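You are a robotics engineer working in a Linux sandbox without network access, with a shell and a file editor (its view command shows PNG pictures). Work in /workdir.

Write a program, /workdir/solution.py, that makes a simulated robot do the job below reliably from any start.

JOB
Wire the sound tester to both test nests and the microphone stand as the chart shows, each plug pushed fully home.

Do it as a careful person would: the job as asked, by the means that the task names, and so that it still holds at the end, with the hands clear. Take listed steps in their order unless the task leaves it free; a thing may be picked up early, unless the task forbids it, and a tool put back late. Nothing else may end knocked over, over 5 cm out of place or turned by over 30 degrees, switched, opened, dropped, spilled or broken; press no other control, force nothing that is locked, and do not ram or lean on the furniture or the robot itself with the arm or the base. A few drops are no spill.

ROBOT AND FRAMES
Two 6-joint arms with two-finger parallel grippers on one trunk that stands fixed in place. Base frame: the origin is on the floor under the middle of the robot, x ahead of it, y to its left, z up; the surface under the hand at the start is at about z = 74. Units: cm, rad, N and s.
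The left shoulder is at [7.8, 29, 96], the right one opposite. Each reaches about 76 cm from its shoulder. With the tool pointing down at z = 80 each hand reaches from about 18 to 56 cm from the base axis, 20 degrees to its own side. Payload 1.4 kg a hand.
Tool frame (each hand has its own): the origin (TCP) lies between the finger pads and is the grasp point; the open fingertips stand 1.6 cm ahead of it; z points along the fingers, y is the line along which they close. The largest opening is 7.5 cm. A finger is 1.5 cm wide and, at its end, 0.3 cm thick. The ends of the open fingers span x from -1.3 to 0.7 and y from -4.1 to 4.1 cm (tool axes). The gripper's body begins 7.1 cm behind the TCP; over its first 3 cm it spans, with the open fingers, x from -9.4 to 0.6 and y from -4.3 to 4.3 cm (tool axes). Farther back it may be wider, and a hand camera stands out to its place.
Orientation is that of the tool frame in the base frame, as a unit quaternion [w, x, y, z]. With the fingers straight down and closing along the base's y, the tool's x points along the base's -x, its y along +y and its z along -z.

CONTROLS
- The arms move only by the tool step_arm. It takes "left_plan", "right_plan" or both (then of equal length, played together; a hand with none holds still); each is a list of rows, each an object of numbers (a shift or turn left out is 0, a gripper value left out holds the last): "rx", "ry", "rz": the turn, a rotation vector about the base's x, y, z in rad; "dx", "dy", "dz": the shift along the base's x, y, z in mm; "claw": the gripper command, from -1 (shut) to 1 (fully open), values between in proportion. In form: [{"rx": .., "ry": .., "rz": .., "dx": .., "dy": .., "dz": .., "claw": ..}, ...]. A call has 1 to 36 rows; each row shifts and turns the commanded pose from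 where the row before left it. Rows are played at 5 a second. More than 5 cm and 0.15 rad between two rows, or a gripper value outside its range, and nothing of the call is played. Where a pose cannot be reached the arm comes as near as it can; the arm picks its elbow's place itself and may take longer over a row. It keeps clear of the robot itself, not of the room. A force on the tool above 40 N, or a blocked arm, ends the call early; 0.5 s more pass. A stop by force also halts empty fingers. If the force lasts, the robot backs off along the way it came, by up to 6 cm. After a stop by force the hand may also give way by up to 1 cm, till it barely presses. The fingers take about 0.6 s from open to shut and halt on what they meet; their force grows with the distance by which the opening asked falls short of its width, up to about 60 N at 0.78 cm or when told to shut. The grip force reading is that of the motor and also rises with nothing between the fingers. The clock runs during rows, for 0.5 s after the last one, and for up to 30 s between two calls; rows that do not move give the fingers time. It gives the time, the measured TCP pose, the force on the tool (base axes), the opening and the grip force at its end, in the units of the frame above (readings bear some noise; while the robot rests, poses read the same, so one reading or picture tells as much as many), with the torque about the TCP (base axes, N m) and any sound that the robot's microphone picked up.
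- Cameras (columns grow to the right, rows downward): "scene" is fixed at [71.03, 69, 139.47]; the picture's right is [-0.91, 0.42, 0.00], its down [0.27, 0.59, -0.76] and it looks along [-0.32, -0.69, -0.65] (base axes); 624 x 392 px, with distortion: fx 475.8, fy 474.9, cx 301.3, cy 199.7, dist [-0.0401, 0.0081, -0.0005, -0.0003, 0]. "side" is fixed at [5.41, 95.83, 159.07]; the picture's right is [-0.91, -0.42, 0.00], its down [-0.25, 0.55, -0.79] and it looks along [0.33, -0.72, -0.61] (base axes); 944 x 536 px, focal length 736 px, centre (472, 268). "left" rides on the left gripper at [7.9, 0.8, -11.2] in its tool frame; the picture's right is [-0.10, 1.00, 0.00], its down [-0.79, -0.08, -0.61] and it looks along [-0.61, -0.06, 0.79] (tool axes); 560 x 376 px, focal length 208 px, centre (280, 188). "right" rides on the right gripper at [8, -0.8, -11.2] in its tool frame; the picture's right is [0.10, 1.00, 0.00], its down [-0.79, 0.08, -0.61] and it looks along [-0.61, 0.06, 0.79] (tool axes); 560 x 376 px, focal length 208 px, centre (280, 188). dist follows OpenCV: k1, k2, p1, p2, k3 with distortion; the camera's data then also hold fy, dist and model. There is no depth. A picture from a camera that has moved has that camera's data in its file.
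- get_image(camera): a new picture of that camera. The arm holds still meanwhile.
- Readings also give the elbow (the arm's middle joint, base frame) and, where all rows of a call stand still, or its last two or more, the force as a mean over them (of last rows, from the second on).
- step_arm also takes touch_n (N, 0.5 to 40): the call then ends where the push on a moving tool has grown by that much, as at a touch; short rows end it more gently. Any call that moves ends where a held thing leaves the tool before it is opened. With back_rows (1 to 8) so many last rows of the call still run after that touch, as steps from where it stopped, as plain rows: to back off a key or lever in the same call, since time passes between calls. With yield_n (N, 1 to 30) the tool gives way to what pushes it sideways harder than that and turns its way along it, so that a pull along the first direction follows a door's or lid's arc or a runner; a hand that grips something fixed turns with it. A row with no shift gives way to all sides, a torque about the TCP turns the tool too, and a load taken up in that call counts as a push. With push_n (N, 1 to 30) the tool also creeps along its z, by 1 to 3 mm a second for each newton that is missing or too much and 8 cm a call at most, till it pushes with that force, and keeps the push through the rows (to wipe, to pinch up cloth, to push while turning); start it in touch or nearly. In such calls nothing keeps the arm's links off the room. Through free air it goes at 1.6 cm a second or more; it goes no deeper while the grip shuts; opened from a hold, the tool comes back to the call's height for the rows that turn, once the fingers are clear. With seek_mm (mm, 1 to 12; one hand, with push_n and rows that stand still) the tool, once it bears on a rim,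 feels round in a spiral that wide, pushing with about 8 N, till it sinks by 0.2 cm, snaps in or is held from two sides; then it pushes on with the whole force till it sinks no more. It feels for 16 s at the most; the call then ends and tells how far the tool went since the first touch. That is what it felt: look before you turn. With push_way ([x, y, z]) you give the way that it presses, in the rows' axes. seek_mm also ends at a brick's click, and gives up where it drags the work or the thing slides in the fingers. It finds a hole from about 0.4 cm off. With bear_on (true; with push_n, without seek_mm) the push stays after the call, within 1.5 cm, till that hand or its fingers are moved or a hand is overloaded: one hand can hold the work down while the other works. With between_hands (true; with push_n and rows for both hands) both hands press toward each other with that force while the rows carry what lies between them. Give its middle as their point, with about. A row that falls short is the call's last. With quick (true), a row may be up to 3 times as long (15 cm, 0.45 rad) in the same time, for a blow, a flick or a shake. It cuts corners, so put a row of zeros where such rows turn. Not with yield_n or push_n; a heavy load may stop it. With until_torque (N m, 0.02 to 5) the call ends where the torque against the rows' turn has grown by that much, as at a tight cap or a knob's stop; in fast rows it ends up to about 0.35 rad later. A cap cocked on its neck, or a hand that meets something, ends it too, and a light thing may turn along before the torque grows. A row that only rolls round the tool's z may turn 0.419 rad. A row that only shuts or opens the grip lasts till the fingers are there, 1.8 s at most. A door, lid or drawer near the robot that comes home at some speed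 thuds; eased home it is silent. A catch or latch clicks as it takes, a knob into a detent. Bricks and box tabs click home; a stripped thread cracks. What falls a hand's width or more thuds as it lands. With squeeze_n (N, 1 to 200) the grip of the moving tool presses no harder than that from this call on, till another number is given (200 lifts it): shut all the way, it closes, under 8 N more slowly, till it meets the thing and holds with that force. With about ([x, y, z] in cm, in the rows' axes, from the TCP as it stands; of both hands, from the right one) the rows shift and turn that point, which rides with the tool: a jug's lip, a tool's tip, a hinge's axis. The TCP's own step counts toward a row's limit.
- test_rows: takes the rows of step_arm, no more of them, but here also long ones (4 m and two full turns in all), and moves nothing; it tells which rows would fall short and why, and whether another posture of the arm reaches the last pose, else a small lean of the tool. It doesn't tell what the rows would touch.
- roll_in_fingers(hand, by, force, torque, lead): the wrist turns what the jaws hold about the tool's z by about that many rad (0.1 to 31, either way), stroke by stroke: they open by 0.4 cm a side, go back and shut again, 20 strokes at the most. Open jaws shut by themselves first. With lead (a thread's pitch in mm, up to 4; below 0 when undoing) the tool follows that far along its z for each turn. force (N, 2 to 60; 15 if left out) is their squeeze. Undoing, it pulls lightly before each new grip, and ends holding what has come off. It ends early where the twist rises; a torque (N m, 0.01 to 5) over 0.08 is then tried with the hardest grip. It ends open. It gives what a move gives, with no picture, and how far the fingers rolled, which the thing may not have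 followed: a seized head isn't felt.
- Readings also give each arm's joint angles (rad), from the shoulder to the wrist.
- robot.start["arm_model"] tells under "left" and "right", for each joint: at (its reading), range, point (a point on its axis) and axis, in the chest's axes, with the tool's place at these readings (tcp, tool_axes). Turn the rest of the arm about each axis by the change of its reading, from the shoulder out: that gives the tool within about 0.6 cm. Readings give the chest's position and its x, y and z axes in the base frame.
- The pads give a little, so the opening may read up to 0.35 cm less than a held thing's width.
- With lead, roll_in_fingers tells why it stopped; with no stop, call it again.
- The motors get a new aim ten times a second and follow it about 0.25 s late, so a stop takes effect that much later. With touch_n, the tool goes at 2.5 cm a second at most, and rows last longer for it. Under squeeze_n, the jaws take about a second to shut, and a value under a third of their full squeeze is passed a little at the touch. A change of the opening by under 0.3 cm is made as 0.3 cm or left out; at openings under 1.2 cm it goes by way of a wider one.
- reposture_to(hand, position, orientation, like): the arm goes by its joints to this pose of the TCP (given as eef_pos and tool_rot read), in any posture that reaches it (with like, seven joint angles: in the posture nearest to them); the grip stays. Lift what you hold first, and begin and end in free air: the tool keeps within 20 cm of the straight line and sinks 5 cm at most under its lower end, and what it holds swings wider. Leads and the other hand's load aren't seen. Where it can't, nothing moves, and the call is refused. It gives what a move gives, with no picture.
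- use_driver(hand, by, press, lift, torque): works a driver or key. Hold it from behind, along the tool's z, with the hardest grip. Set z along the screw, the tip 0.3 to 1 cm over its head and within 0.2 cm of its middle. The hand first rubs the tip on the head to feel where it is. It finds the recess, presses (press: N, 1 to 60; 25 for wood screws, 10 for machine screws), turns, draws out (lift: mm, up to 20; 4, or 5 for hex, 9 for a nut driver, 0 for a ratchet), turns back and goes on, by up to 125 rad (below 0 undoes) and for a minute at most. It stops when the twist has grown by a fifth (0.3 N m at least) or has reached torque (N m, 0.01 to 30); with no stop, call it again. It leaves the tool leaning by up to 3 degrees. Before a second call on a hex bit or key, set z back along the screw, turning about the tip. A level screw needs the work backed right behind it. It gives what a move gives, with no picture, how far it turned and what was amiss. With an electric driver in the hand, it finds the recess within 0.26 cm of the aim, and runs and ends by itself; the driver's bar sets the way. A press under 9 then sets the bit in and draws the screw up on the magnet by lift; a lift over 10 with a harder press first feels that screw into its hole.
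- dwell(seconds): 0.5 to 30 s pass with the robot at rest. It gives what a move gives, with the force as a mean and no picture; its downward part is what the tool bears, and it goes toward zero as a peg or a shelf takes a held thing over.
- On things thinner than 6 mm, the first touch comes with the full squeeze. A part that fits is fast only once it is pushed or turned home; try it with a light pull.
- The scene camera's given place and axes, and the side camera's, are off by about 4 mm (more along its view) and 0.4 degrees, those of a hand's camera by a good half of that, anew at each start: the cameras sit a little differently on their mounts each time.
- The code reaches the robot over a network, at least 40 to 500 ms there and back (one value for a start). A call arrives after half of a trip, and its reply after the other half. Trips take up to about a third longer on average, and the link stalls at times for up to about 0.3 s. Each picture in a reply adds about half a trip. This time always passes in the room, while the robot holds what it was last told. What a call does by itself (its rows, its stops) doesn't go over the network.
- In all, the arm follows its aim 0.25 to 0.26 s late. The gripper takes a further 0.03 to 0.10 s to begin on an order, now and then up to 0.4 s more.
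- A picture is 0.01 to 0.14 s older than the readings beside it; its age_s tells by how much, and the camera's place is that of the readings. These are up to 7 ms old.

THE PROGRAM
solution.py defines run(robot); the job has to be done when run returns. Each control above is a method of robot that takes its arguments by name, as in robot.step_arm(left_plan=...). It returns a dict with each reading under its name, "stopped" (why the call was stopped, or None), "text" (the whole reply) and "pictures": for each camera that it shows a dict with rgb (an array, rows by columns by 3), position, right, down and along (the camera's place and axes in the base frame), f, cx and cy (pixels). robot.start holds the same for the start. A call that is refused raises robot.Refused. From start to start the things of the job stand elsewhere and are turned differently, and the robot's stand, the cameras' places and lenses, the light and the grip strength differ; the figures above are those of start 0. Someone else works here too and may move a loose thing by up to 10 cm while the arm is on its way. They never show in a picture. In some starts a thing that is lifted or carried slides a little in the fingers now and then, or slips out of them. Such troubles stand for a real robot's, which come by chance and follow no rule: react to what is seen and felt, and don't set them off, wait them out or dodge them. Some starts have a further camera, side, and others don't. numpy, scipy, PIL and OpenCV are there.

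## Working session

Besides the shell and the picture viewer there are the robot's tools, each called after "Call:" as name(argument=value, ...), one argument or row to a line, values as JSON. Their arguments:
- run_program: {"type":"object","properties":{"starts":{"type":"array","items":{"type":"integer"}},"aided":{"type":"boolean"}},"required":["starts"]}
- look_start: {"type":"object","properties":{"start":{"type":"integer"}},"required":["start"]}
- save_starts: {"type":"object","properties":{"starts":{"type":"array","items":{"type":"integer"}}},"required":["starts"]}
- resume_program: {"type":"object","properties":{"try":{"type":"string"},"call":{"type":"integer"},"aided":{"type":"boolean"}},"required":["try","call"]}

Start 0 reads:
time: 0.0
left_eef_pos: [29.98, 14.87, 97.26]
left_tool_rot: [0.004, 0.005, 1.0, 0.001]
left_force: [-0.8, -0.7, -0.1]
left_ft_torque: [0.0, -0.03, -0.01]
left_opening: 7.51
left_finger_force: 0.1
left_joint angles: [0.494, 0.185, 0.0, 1.651, 1.3, 1.576, 0.483]
left_elbow: [12.0, 26.81, 121.99]
right_eef_pos: [31.53, -10.84, 97.34]
right_tool_rot: [0.004, -0.005, 1.0, 0.0]
right_force: [0.0, -0.6, 0.8]
right_ft_torque: [0.0, 0.0, 0.0]
right_opening: 7.51
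right_finger_force: 0.1
right_joint angles: [0.572, 0.316, 0.0, 1.482, 1.337, 1.574, 0.562]
right_elbow: [14.58, -24.51, 121.09]
chest position: [-0.01, 0.0, 96.01]
chest axes: [[1.0, 0.0, 0.0], [0.0, 1.0, 0.0], [0.0, 0.0, 1.0]]
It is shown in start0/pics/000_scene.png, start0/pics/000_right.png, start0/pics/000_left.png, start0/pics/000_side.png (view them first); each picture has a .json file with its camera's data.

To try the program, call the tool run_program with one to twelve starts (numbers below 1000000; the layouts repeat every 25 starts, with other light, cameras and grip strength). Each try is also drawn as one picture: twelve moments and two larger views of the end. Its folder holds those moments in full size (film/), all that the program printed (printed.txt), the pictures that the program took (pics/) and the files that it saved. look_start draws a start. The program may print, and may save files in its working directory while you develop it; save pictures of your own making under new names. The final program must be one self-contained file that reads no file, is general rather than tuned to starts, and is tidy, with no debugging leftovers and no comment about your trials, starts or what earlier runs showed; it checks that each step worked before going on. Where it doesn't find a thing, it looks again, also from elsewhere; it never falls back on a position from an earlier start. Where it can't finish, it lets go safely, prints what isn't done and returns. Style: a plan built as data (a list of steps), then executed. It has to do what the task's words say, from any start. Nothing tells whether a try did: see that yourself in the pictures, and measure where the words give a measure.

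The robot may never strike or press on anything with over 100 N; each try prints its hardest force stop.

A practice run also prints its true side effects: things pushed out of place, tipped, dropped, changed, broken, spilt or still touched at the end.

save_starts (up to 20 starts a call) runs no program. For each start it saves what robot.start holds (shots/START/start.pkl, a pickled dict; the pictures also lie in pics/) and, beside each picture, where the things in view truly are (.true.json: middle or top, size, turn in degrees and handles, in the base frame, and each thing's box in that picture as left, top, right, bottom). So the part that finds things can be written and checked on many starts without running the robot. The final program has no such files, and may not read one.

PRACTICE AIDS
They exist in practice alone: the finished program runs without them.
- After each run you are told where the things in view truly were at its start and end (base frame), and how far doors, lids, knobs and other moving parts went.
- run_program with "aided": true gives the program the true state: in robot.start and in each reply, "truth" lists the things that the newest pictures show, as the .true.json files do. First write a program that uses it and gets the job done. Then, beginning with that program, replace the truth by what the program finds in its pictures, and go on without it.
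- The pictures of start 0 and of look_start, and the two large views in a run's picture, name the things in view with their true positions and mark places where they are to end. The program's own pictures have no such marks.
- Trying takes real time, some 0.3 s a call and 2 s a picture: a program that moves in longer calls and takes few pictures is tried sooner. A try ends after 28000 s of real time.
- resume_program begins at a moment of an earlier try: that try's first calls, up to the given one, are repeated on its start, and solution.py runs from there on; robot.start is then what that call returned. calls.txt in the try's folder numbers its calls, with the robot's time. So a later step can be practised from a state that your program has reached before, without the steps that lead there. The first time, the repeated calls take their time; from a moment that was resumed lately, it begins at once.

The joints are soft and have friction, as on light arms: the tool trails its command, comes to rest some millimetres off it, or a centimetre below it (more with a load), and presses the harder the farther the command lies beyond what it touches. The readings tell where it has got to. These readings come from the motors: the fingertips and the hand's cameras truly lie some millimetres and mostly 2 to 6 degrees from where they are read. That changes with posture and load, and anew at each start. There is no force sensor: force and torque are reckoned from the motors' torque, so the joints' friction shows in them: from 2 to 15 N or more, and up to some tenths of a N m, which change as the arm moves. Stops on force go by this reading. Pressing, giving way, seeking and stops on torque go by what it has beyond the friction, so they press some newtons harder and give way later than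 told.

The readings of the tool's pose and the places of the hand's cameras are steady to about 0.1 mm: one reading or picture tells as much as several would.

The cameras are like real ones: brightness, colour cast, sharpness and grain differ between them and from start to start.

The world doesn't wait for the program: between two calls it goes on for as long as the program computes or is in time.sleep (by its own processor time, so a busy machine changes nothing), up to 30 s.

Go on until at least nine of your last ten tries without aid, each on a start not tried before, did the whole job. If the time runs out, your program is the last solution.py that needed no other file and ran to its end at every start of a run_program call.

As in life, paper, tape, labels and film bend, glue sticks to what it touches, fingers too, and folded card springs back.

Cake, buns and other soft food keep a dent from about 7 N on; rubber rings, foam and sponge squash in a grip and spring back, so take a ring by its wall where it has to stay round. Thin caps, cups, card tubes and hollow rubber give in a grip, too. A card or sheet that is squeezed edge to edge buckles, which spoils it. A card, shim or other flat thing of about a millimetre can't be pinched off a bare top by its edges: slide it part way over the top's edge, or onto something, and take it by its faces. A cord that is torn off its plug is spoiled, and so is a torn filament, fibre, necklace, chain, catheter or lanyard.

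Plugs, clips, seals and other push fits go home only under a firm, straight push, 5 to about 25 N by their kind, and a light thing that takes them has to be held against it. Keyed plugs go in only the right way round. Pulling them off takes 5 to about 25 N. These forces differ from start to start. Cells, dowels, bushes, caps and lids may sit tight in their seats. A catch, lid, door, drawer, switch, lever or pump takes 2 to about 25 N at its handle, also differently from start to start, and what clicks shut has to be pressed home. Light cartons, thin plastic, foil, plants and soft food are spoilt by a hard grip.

```bash
cd /workdir; ls -laR . | head -60; cat start0/pics/*.json; nproc; free -g; python3 -c "import cv2, numpy, scipy; print(cv2.__version__, numpy.__version__, scipy.__version__)"; python3 --version
```

```text
.:
total 16
drwxr-xr-x  4 agent agent 4096 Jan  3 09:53 .
drwxr-xr-x 22 root  root  4096 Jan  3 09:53 ..
drwxr-xr-x  2 agent agent 4096 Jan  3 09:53 pics
drwxr-xr-x  3 agent agent 4096 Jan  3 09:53 start0

./pics:
total 8
drwxr-xr-x 2 agent agent 4096 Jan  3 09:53 .
drwxr-xr-x 4 agent agent 4096 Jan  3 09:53 ..

./start0:
total 12
drwxr-xr-x 3 agent agent 4096 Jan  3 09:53 .
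drwxr-xr-x 4 agent agent 4096 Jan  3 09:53 ..
drwxr-xr-x 2 agent agent 4096 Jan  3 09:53 pics

./start0/pics:
total 1664
drwxr-xr-x 2 agent agent   4096 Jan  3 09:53 .
drwxr-xr-x 3 agent agent   4096 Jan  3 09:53 ..
-rw-r--r-- 1 agent agent    197 Jan  1  1970 000_left.json
-rw-r--r-- 1 agent agent 314185 Jan  1  1970 000_left.png
-rw-r--r-- 1 agent agent    196 Jan  1  1970 000_right.json
-rw-r--r-- 1 agent agent 285224 Jan  1  1970 000_right.png
-rw-r--r-- 1 agent agent    273 Jan  1  1970 000_scene.json
-rw-r--r-- 1 agent agent 386788 Jan  1  1970 000_scene.png
-rw-r--r-- 1 agent agent    195 Jan  1  1970 000_side.json
-rw-r--r-- 1 agent agent 685488 Jan  1  1970 000_side.png
{"position": [22.16, 15.77, 108.35], "right": [0.1072, 0.9943, 0.0037], "down": [0.7817, -0.0867, 0.6177], "along": [0.6144, -0.0632, -0.7864], "f": 208.5, "cx": 280.0, "cy": 188.0, "age_s": 0.092}{"position": [23.43, -11.66, 108.53], "right": [-0.108, 0.9941, 0.0001], "down": [0.7817, 0.0849, 0.6178], "along": [0.6142, 0.0668, -0.7863], "f": 208.5, "cx": 280.0, "cy": 188.0, "age_s": 0.069}{"position": [71.03, 69.0, 139.47], "right": [-0.9067, 0.4218, 0.0], "down": [0.2731, 0.587, -0.7621], "along": [-0.3215, -0.691, -0.6474], "f": 475.8, "cx": 301.3, "cy": 199.7, "fy": 474.9, "dist": [-0.0401, 0.0081, -0.0005, -0.0003, 0], "model": "radial", "age_s": 0.072}{"position": [5.41, 95.83, 159.07], "right": [-0.9096, -0.4154, 0.0], "down": [-0.252, 0.5519, -0.7949], "along": [0.3302, -0.7231, -0.6067], "f": 736.3, "cx": 472.0, "cy": 268.0, "age_s": 0.071}2
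               total        used        free      shared  buff/cache   available
Mem:               3           0           3           0           0           3
Swap:              0           0           0
4.12.0 2.3.5 1.16.1
Python 3.13.15
```

View /workdir/start0/pics/000_scene.png

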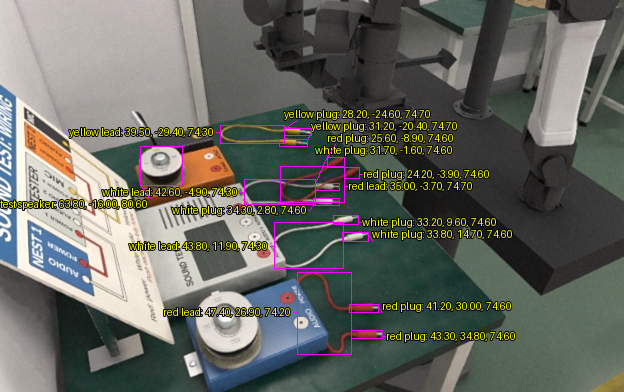

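View /workdir/start0/pics/000_side.png

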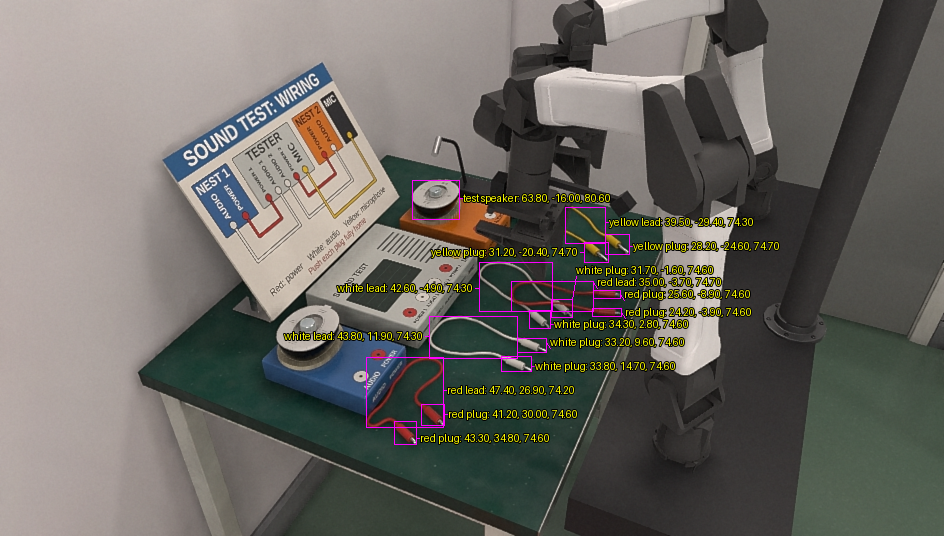

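View /workdir/start0/pics/000_left.png

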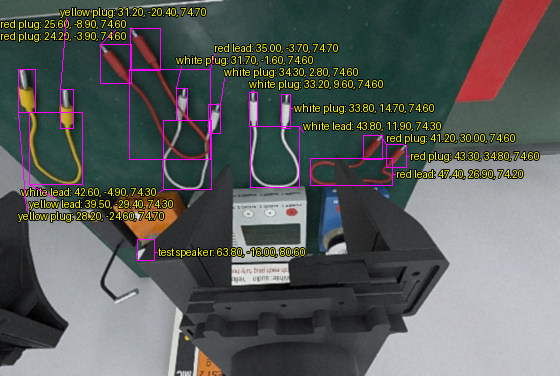

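View /workdir/start0/pics/000_right.png

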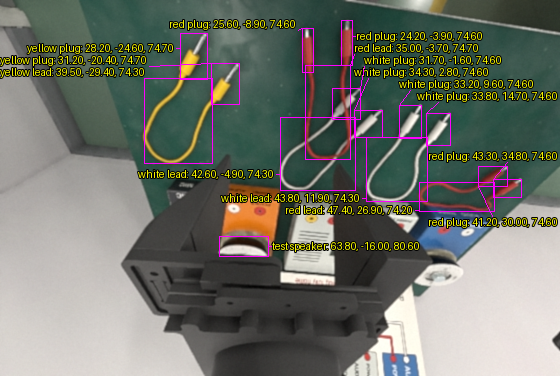

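Call:
save_starts(
  starts=[0,1,2,3,4,5,6,7,8,9,10,11],
)

```text
shots/0: start.pkl, pics/000_scene.true.json, pics/000_right.true.json, pics/000_left.true.json, pics/000_side.true.json
shots/1: start.pkl, pics/000_scene.true.json, pics/000_right.true.json, pics/000_left.true.json, pics/000_side.true.json
shots/2: start.pkl, pics/000_scene.true.json, pics/000_right.true.json, pics/000_left.true.json, pics/000_side.true.json
shots/3: start.pkl, pics/000_scene.true.json, pics/000_right.true.json, pics/000_left.true.json, pics/000_side.true.json
shots/4: start.pkl, pics/000_scene.true.json, pics/000_right.true.json, pics/000_left.true.json, pics/000_side.true.json
shots/5: start.pkl, pics/000_scene.true.json, pics/000_right.true.json, pics/000_left.true.json, pics/000_side.true.json
shots/6: start.pkl, pics/000_scene.true.json, pics/000_right.true.json, pics/000_left.true.json, pics/000_side.true.json
shots/7: start.pkl, pics/000_scene.true.json, pics/000_right.true.json, pics/000_left.true.json, pics/000_side.true.json
shots/8: start.pkl, pics/000_scene.true.json, pics/000_right.true.json, pics/000_left.true.json, pics/000_side.true.json
shots/9: start.pkl, pics/000_scene.true.json, pics/000_right.true.json, pics/000_left.true.json, pics/000_side.true.json
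shots/10: start.pkl, pics/000_scene.true.json, pics/000_right.true.json, pics/000_left.true.json, pics/000_side.true.json
shots/11: start.pkl, pics/000_scene.true.json, pics/000_right.true.json, pics/000_left.true.json, pics/000_side.true.json
```

```bash
cd /workdir; ls shots/0 shots/0/pics; cat shots/0/pics/000_scene.true.json; echo; python3 -c "
import pickle
d=pickle.load(open('shots/0/start.pkl','rb'))
for k,v in d.items():
    if k=='pictures':
        for c,p in v.items(): print(c,{a:(b if a!='rgb' else b.shape) for a,b in p.items()})
    else: print(k,':',v)
"
```

```text
shots/0:
pics
start.pkl

shots/0/pics:
000_left.json
000_left.png
000_left.true.json
000_right.json
000_right.png
000_right.true.json
000_scene.json
000_scene.png
000_scene.true.json
000_side.json
000_side.png
000_side.true.json
{"time_s": 0.0, "things": [{"name": "red lead", "centre": [47.4, 26.9, 74.2], "corners": [[49.4, 35.3, 74.2], [45.4, 33.8, 74.6], [45.0, 19.7, 74.2], [48.5, 19.9, 74.2]], "top_z": 74.6, "box": [297, 272, 351, 354]}, {"name": "red plug", "centre": [43.3, 34.8, 74.6], "size": [1.2, 1.2, 5.0], "yaw": -114.0, "tilt": 90, "foot_top_z": [74.0, 75.2], "box": [351, 330, 382, 338]}, {"name": "red plug", "centre": [41.2, 30.0, 74.6], "size": [1.2, 1.2, 5.0], "yaw": -114.0, "tilt": 90, "foot_top_z": [74.0, 75.2], "box": [349, 304, 378, 312]}, {"name": "white lead", "centre": [43.8, 11.9, 74.3], "corners": [[36.3, 14.4, 74.6], [35.6, 9.2, 74.6], [48.6, 8.8, 74.2], [49.2, 15.3, 74.2]], "top_z": 74.6, "box": [274, 222, 343, 268]}, {"name": "white plug", "centre": [33.8, 14.7, 74.6], "size": [1.2, 1.2, 5.4], "yaw": -97.0, "tilt": 90, "foot_top_z": [74.0, 75.2], "box": [342, 232, 368, 241]}, {"name": "white plug", "centre": [33.2, 9.6, 74.6], "size": [1.2, 1.2, 5.4], "yaw": -97.0, "tilt":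 90, "foot_top_z": [74.0, 75.2], "box": [333, 215, 358, 224]}, {"name": "white lead", "centre": [42.6, -4.9, 74.3], "corners": [[36.4, 1.6, 74.6], [33.9, -2.9, 74.6], [46.8, -9.9, 74.2], [49.1, -4.9, 74.2]], "top_z": 74.6, "box": [244, 179, 315, 204]}, {"name": "white plug", "centre": [34.3, 2.8, 74.6], "size": [1.2, 1.2, 5.4], "yaw": -120.0, "tilt": 90, "foot_top_z": [74.0, 75.2], "box": [313, 198, 339, 205]}, {"name": "white plug", "centre": [31.7, -1.6, 74.6], "size": [1.2, 1.2, 5.4], "yaw": -120.0, "tilt": 90, "foot_top_z": [74.0, 75.2], "box": [315, 183, 339, 190]}, {"name": "red lead", "centre": [35.0, -3.7, 74.7], "corners": [[39.9, 0.3, 74.8], [26.4, -3.3, 74.6], [27.8, -8.3, 74.6], [41.3, -4.6, 74.5]], "top_z": 75.6, "box": [280, 166, 344, 202]}, {"name": "red plug", "centre": [24.2, -3.9, 74.6], "size": [1.2, 1.2, 5.0], "yaw": -74.0, "tilt": 90, "foot_top_z": [74.0, 75.2], "box": [344, 167, 359, 178]}, {"name": "red plug", "centre": [25.6, -8.9, 74.6], "size": [1.2, 1.2, 5.0], "yaw": -74.0, "tilt": 90, "foot_top_z": [73.9, 75.3], "box": [327, 157, 344, 167]}, {"name": "yellow lead", "centre": [39.5, -29.4, 74.3], "corners": [[33.9, -22.3, 74.7], [30.9, -26.5, 74.7], [42.6, -34.9, 74.2], [46.2, -30.9, 74.2]], "top_z": 74.7, "box": [220, 125, 284, 143]}, {"name": "yellow plug", "centre": [31.2, -20.4, 74.7], "size": [1.4, 1.4, 7.0], "yaw": -125.0, "tilt": 90, "foot_top_z": [74.0, 75.5], "box": [279, 139, 307, 146]}, {"name": "yellow plug", "centre": [28.2, -24.6, 74.7], "size": [1.4, 1.4, 7.0], "yaw": -125.0, "tilt": 90, "foot_top_z": [74.0, 75.5], "box": [284, 128, 311, 135]}, {"name": "test speaker", "centre": [63.8, -16.0, 80.6], "size": [10.6, 8.5, 4.8], "yaw": -90.0, "tilt": 0, "foot_top_z": [78.2, 83.0], "box": [140, 146, 182, 185]}]}
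stopped : None
text : time: 0.0
left_eef_pos: [29.98, 14.87, 97.26]
left_tool_rot: [0.004, 0.005, 1.0, 0.001]
left_force: [-0.8, -0.7, -0.1]
left_ft_torque: [0.0, -0.03, -0.01]
left_opening: 7.51
left_finger_force: 0.1
left_joint angles: [0.494, 0.185, 0.0, 1.651, 1.3, 1.576, 0.483]
left_elbow: [12.0, 26.81, 121.99]
right_eef_pos: [31.53, -10.84, 97.34]
right_tool_rot: [0.004, -0.005, 1.0, 0.0]
right_force: [0.0, -0.6, 0.8]
right_ft_torque: [0.0, 0.0, 0.0]
right_opening: 7.51
right_finger_force: 0.1
right_joint angles: [0.572, 0.316, 0.0, 1.482, 1.337, 1.574, 0.562]
right_elbow: [14.58, -24.51, 121.09]
chest position: [-0.01, 0.0, 96.01]
chest axes: [[1.0, 0.0, 0.0], [0.0, 1.0, 0.0], [0.0, 0.0, 1.0]]
time : 0.0
left_eef_pos : [29.98, 14.87, 97.26]
left_tool_rot : [0.004, 0.005, 1.0, 0.001]
left_force : [-0.8, -0.7, -0.1]
left_ft_torque : [0.0, -0.03, -0.01]
left_opening : 7.51
left_finger_force : 0.1
left_joint angles : [0.494, 0.185, 0.0, 1.651, 1.3, 1.576, 0.483]
left_elbow : [12.0, 26.81, 121.99]
right_eef_pos : [31.53, -10.84, 97.34]
right_tool_rot : [0.004, -0.005, 1.0, 0.0]
right_force : [0.0, -0.6, 0.8]
right_ft_torque : [0.0, 0.0, 0.0]
right_opening : 7.51
right_finger_force : 0.1
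right_joint angles : [0.572, 0.316, 0.0, 1.482, 1.337, 1.574, 0.562]
right_elbow : [14.58, -24.51, 121.09]
chest position : [-0.01, 0.0, 96.01]
chest axes : [[1.0, 0.0, 0.0], [0.0, 1.0, 0.0], [0.0, 0.0, 1.0]]
scene {'position': array([ 71.03,  69.  , 139.47]), 'right': array([-0.9067,  0.4218,  0.    ]), 'down': array([ 0.2731,  0.587 , -0.7621]), 'along': array([-0.3215, -0.691 , -0.6474]), 'f': 475.8, 'cx': 301.3, 'cy': 199.7, 'fy': 474.9, 'dist': array([-0.0401,  0.0081, -0.0005, -0.0003,  0.    ]), 'model': 'radial', 'age_s': 0.072, 'rgb': (392, 624, 3)}
right {'position': array([ 23.43, -11.66, 108.53]), 'right': array([-1.080e-01,  9.941e-01,  1.000e-04]), 'down': array([0.7817, 0.0849, 0.6178]), 'along': array([ 0.6142,  0.0668, -0.7863]), 'f': 208.5, 'cx': 280.0, 'cy': 188.0, 'age_s': 0.069, 'rgb': (376, 560, 3)}
left {'position': array([ 22.16,  15.77, 108.35]), 'right': array([0.1072, 0.9943, 0.0037]), 'down': array([ 0.7817, -0.0867,  0.6177]), 'along': array([ 0.6144, -0.0632, -0.7864]), 'f': 208.5, 'cx': 280.0, 'cy': 188.0, 'age_s': 0.092, 'rgb': (376, 560, 3)}
side {'position': array([  5.41,  95.83, 159.07]), 'right': array([-0.9096, -0.4154,  0.    ]), 'down': array([-0.252 ,  0.5519, -0.7949]), 'along': array([ 0.3302, -0.7231, -0.6067]), 'f': 736.3, 'cx': 472.0, 'cy': 268.0, 'age_s': 0.071, 'rgb': (536, 944, 3)}
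arm_model : {'left': {'at': [0.4941, 0.18431, 0.0, 1.65178, 1.2994, 1.57673, 0.48381], 'range': [[-2.58309, 3.01942], [-1.53589, 2.05949], [0.0, 0.0], [0.03491, 3.05433], [-1.53589, 1.53589], [0.03491, 3.10669], [-2.05949, 2.05949]], 'point': [[6.0, 30.0, -4.09], [7.76, 29.05, 0.0], [7.76, 29.05, 0.0], [12.02, 26.76, 25.95], [34.22, 14.8, 25.32], [37.74, 12.91, 17.94], [34.29, 14.79, 14.39]], 'axis': [[0.0, 0.0, -1.0], [0.4742, 0.8804, 0.0], [0.0, 0.0, 0.0], [0.4742, 0.8804, 0.0], [0.4742, 0.8804, 0.0], [0.8804, -0.4742, 0.0061], [-0.0082, -0.0023, 1.0]], 'slides': [False, False, False, False, False, False, False], 'tcp': [29.99, 14.86, 1.26], 'tool_axes': [[-0.9999, 0.0103, -0.0081], [0.0102, 0.9999, 0.0024], [0.0082, 0.0023, -1.0]]}, 'right': {'at': [0.57247, 0.31573, 0.0, 1.48248, 1.33692, 1.57516, 0.56269], 'range': [[-2.58309, 3.01942], [-1.53589, 2.05949], [0.0, 0.0], [0.03491, 3.05433], [-1.53589, 1.53589], [0.03491, 3.10669], [-2.05949, 2.05949]], 'point': [[6.0, -30.0, -4.09], [7.68, -28.91, 0.0], [7.68, -28.91, 0.0], [14.57, -24.47, 25.09], [35.77, -10.81, 25.42], [39.13, -8.64, 18.04], [35.84, -10.79, 14.49]], 'axis': [[0.0, 0.0, 1.0], [-0.5418, 0.8405, 0.0], [0.0, 0.0, 0.0], [-0.5418, 0.8405, 0.0], [-0.5418, 0.8405, 0.0], [-0.8405, -0.5418, -0.0064], [0.0078, -0.0002, -1.0]], 'slides': [False, False, False, False, False, False, False], 'tcp': [31.54, -10.83, 1.35], 'tool_axes': [[-0.9999, -0.0099, -0.0078], [-0.0099, 1.0, -0.0003], [0.0078, -0.0002, -1.0]]}}
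```

```bash
cd /workdir; mkdir -p tmp; cat > mont.py <<'E'
import sys, cv2, numpy as np
def mont(files, cols, scale=1.0, out='tmp/m.png', crop=None, label=True):
    ims=[]
    for f in files:
        im=cv2.imread(f) if isinstance(f,str) else f
        if crop: im=im[crop[1]:crop[3],crop[0]:crop[2]]
        im=cv2.resize(im,None,fx=scale,fy=scale,interpolation=cv2.INTER_CUBIC if scale>1 else cv2.INTER_AREA)
        if label and isinstance(f,str): cv2.putText(im,f[-28:],(3,14),0,0.45,(255,0,255),1)
        ims.append(im)
    h=max(i.shape[0] for i in ims); w=max(i.shape[1] for i in ims)
    rows=(len(ims)+cols-1)//cols
    M=np.zeros((rows*h,cols*w,3),np.uint8)
    for k,i in enumerate(ims):
        M[k//cols*h:k//cols*h+i.shape[0],k%cols*w:k%cols*w+i.shape[1]]=i
    cv2.imwrite(out,M)
if __name__=='__main__':
    mont(sys.argv[3:],int(sys.argv[1]),float(sys.argv[2]))
E
python3 -c "
from mont import *
mont([f'shots/{i}/pics/000_scene.png' for i in range(12)],3,1.0,'tmp/m.png')
mont(['shots/0/pics/000_side.png'],1,3,'tmp/a.png',crop=(130,50,660,470))
"
```

```text
(no output)
```

View /workdir/tmp/m.png

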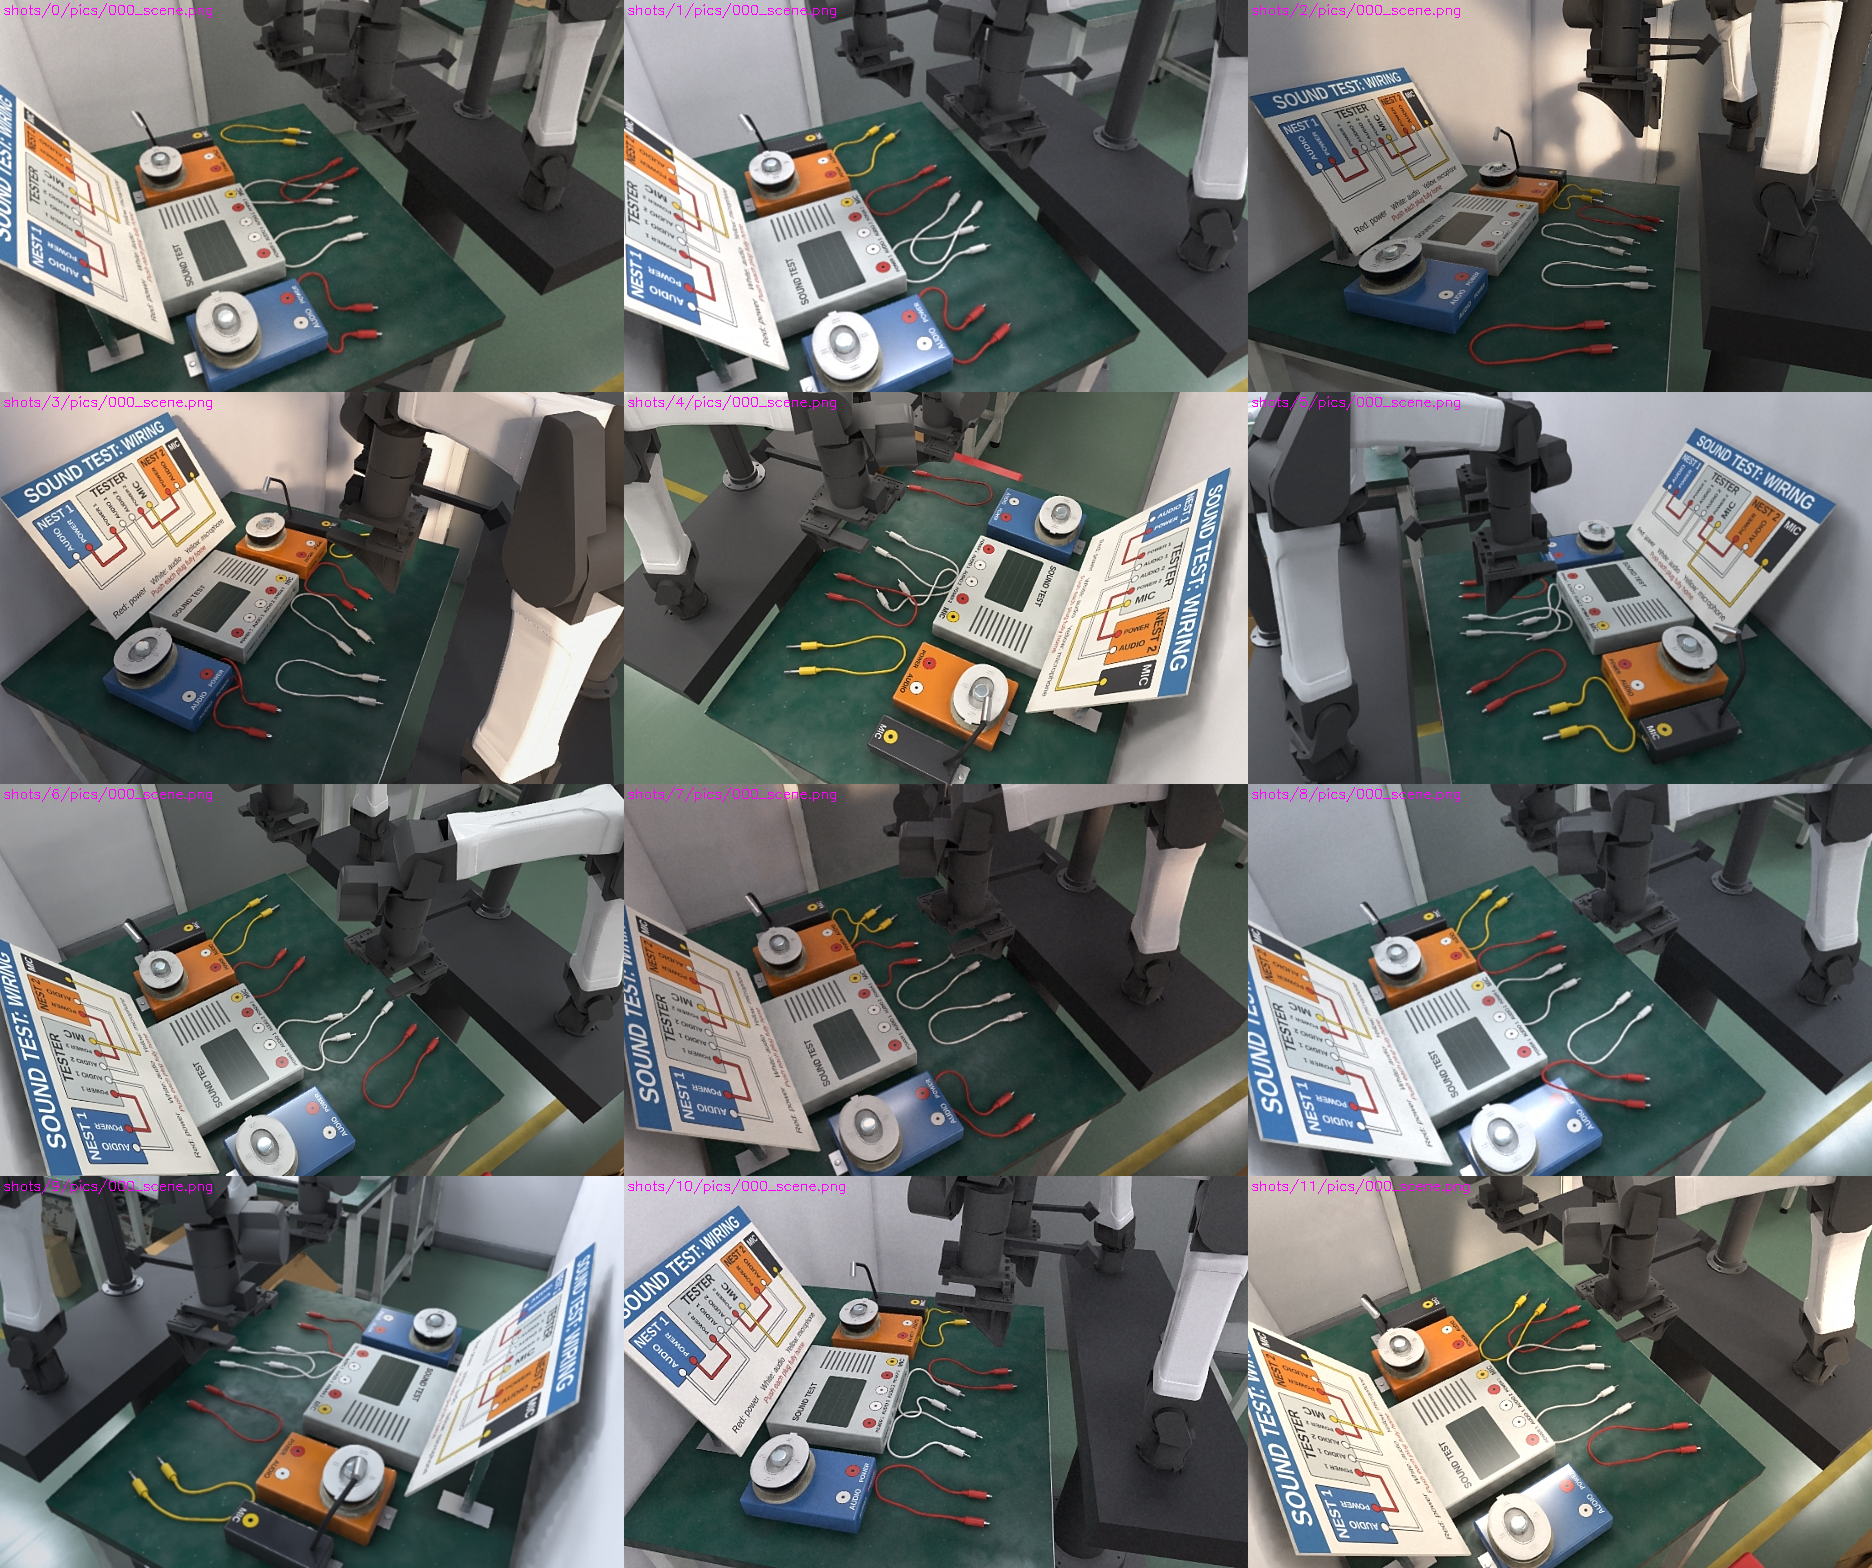

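View /workdir/tmp/a.png

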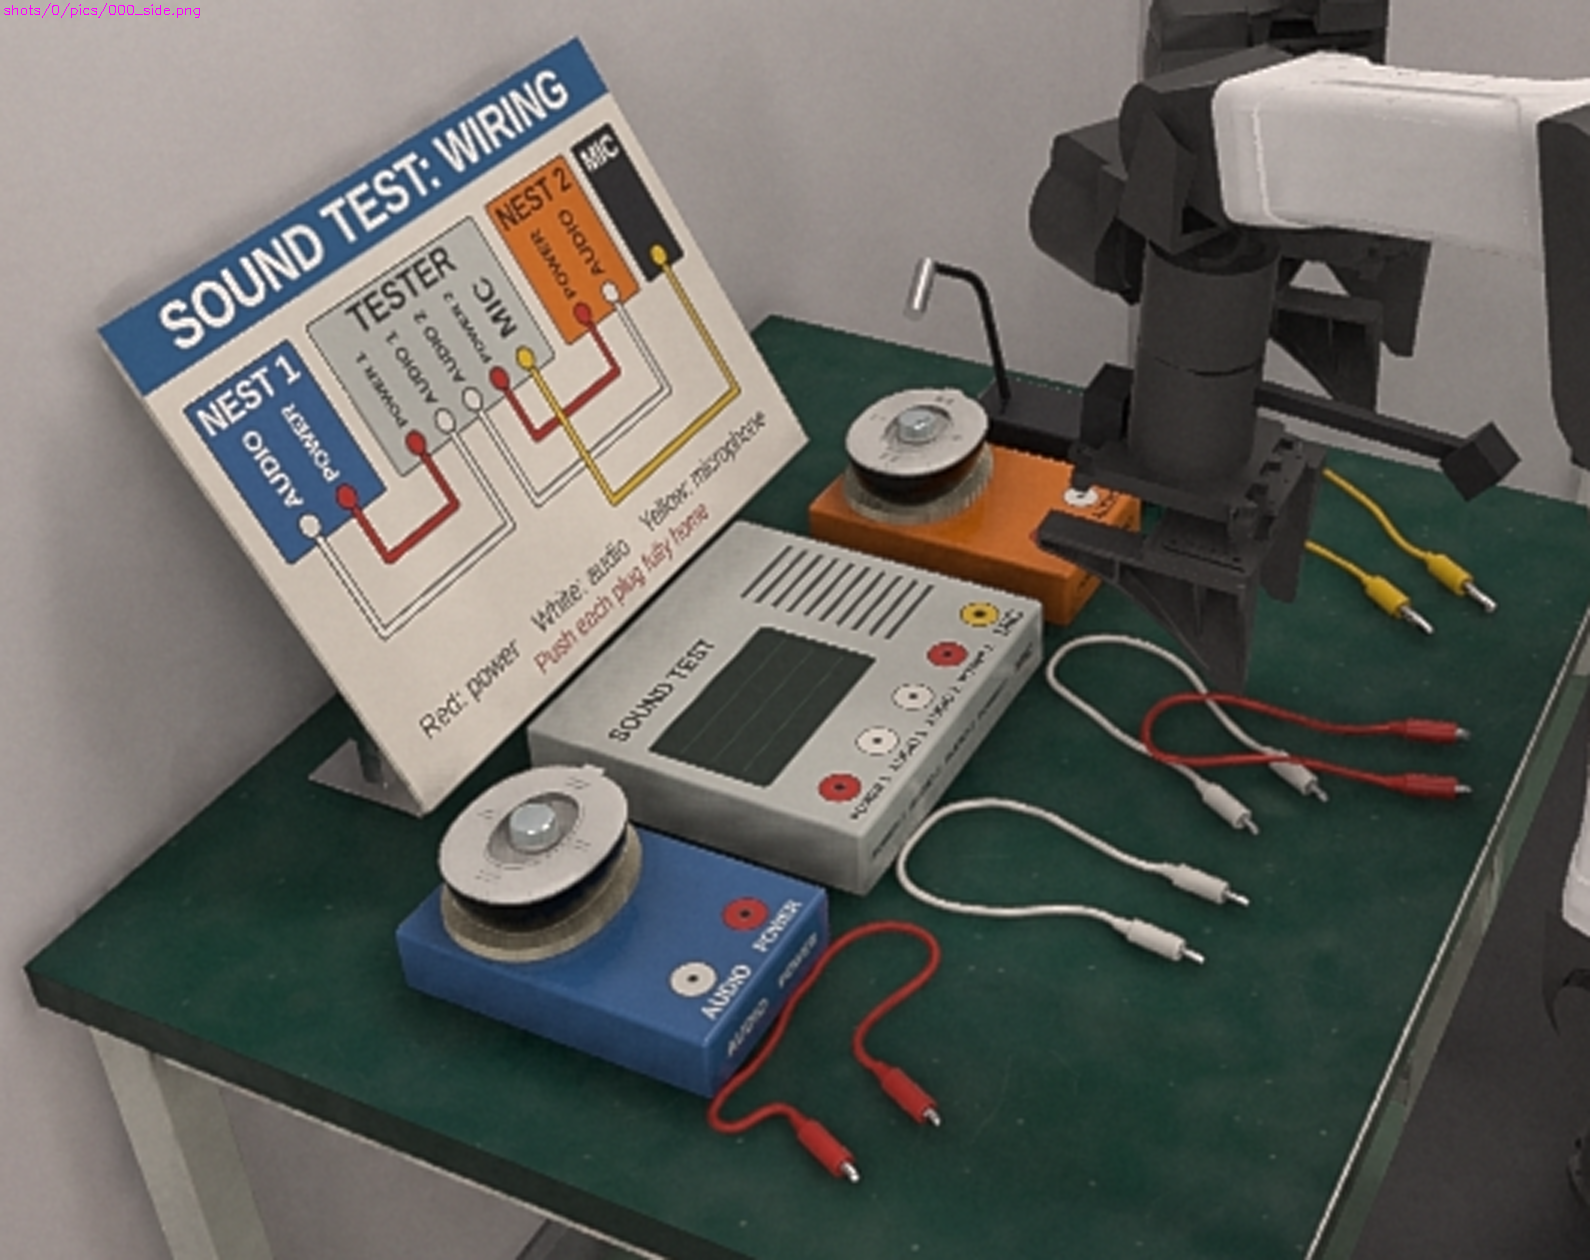

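Call:
save_starts(
  starts=[12,13,14,15,16,17,18,19,20,21,22,23,24,25,26,27],
)

```text
shots/12: start.pkl, pics/000_scene.true.json, pics/000_right.true.json, pics/000_left.true.json, pics/000_side.true.json
shots/13: start.pkl, pics/000_scene.true.json, pics/000_right.true.json, pics/000_left.true.json, pics/000_side.true.json
shots/14: start.pkl, pics/000_scene.true.json, pics/000_right.true.json, pics/000_left.true.json, pics/000_side.true.json
shots/15: start.pkl, pics/000_scene.true.json, pics/000_right.true.json, pics/000_left.true.json, pics/000_side.true.json
shots/16: start.pkl, pics/000_scene.true.json, pics/000_right.true.json, pics/000_left.true.json, pics/000_side.true.json
shots/17: start.pkl, pics/000_scene.true.json, pics/000_right.true.json, pics/000_left.true.json, pics/000_side.true.json
shots/18: start.pkl, pics/000_scene.true.json, pics/000_right.true.json, pics/000_left.true.json, pics/000_side.true.json
shots/19: start.pkl, pics/000_scene.true.json, pics/000_right.true.json, pics/000_left.true.json, pics/000_side.true.json
shots/20: start.pkl, pics/000_scene.true.json, pics/000_right.true.json, pics/000_left.true.json, pics/000_side.true.json
shots/21: start.pkl, pics/000_scene.true.json, pics/000_right.true.json, pics/000_left.true.json, pics/000_side.true.json
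shots/22: start.pkl, pics/000_scene.true.json, pics/000_right.true.json, pics/000_left.true.json, pics/000_side.true.json
shots/23: start.pkl, pics/000_scene.true.json, pics/000_right.true.json, pics/000_left.true.json, pics/000_side.true.json
shots/24: start.pkl, pics/000_scene.true.json, pics/000_right.true.json, pics/000_left.true.json, pics/000_side.true.json
shots/25: start.pkl, pics/000_scene.true.json, pics/000_right.true.json, pics/000_left.true.json, pics/000_side.true.json
shots/26: start.pkl, pics/000_scene.true.json, pics/000_right.true.json, pics/000_left.true.json, pics/000_side.true.json
shots/27: start.pkl, pics/000_scene.true.json, pics/000_right.true.json, pics/000_left.true.json, pics/000_side.true.json
```

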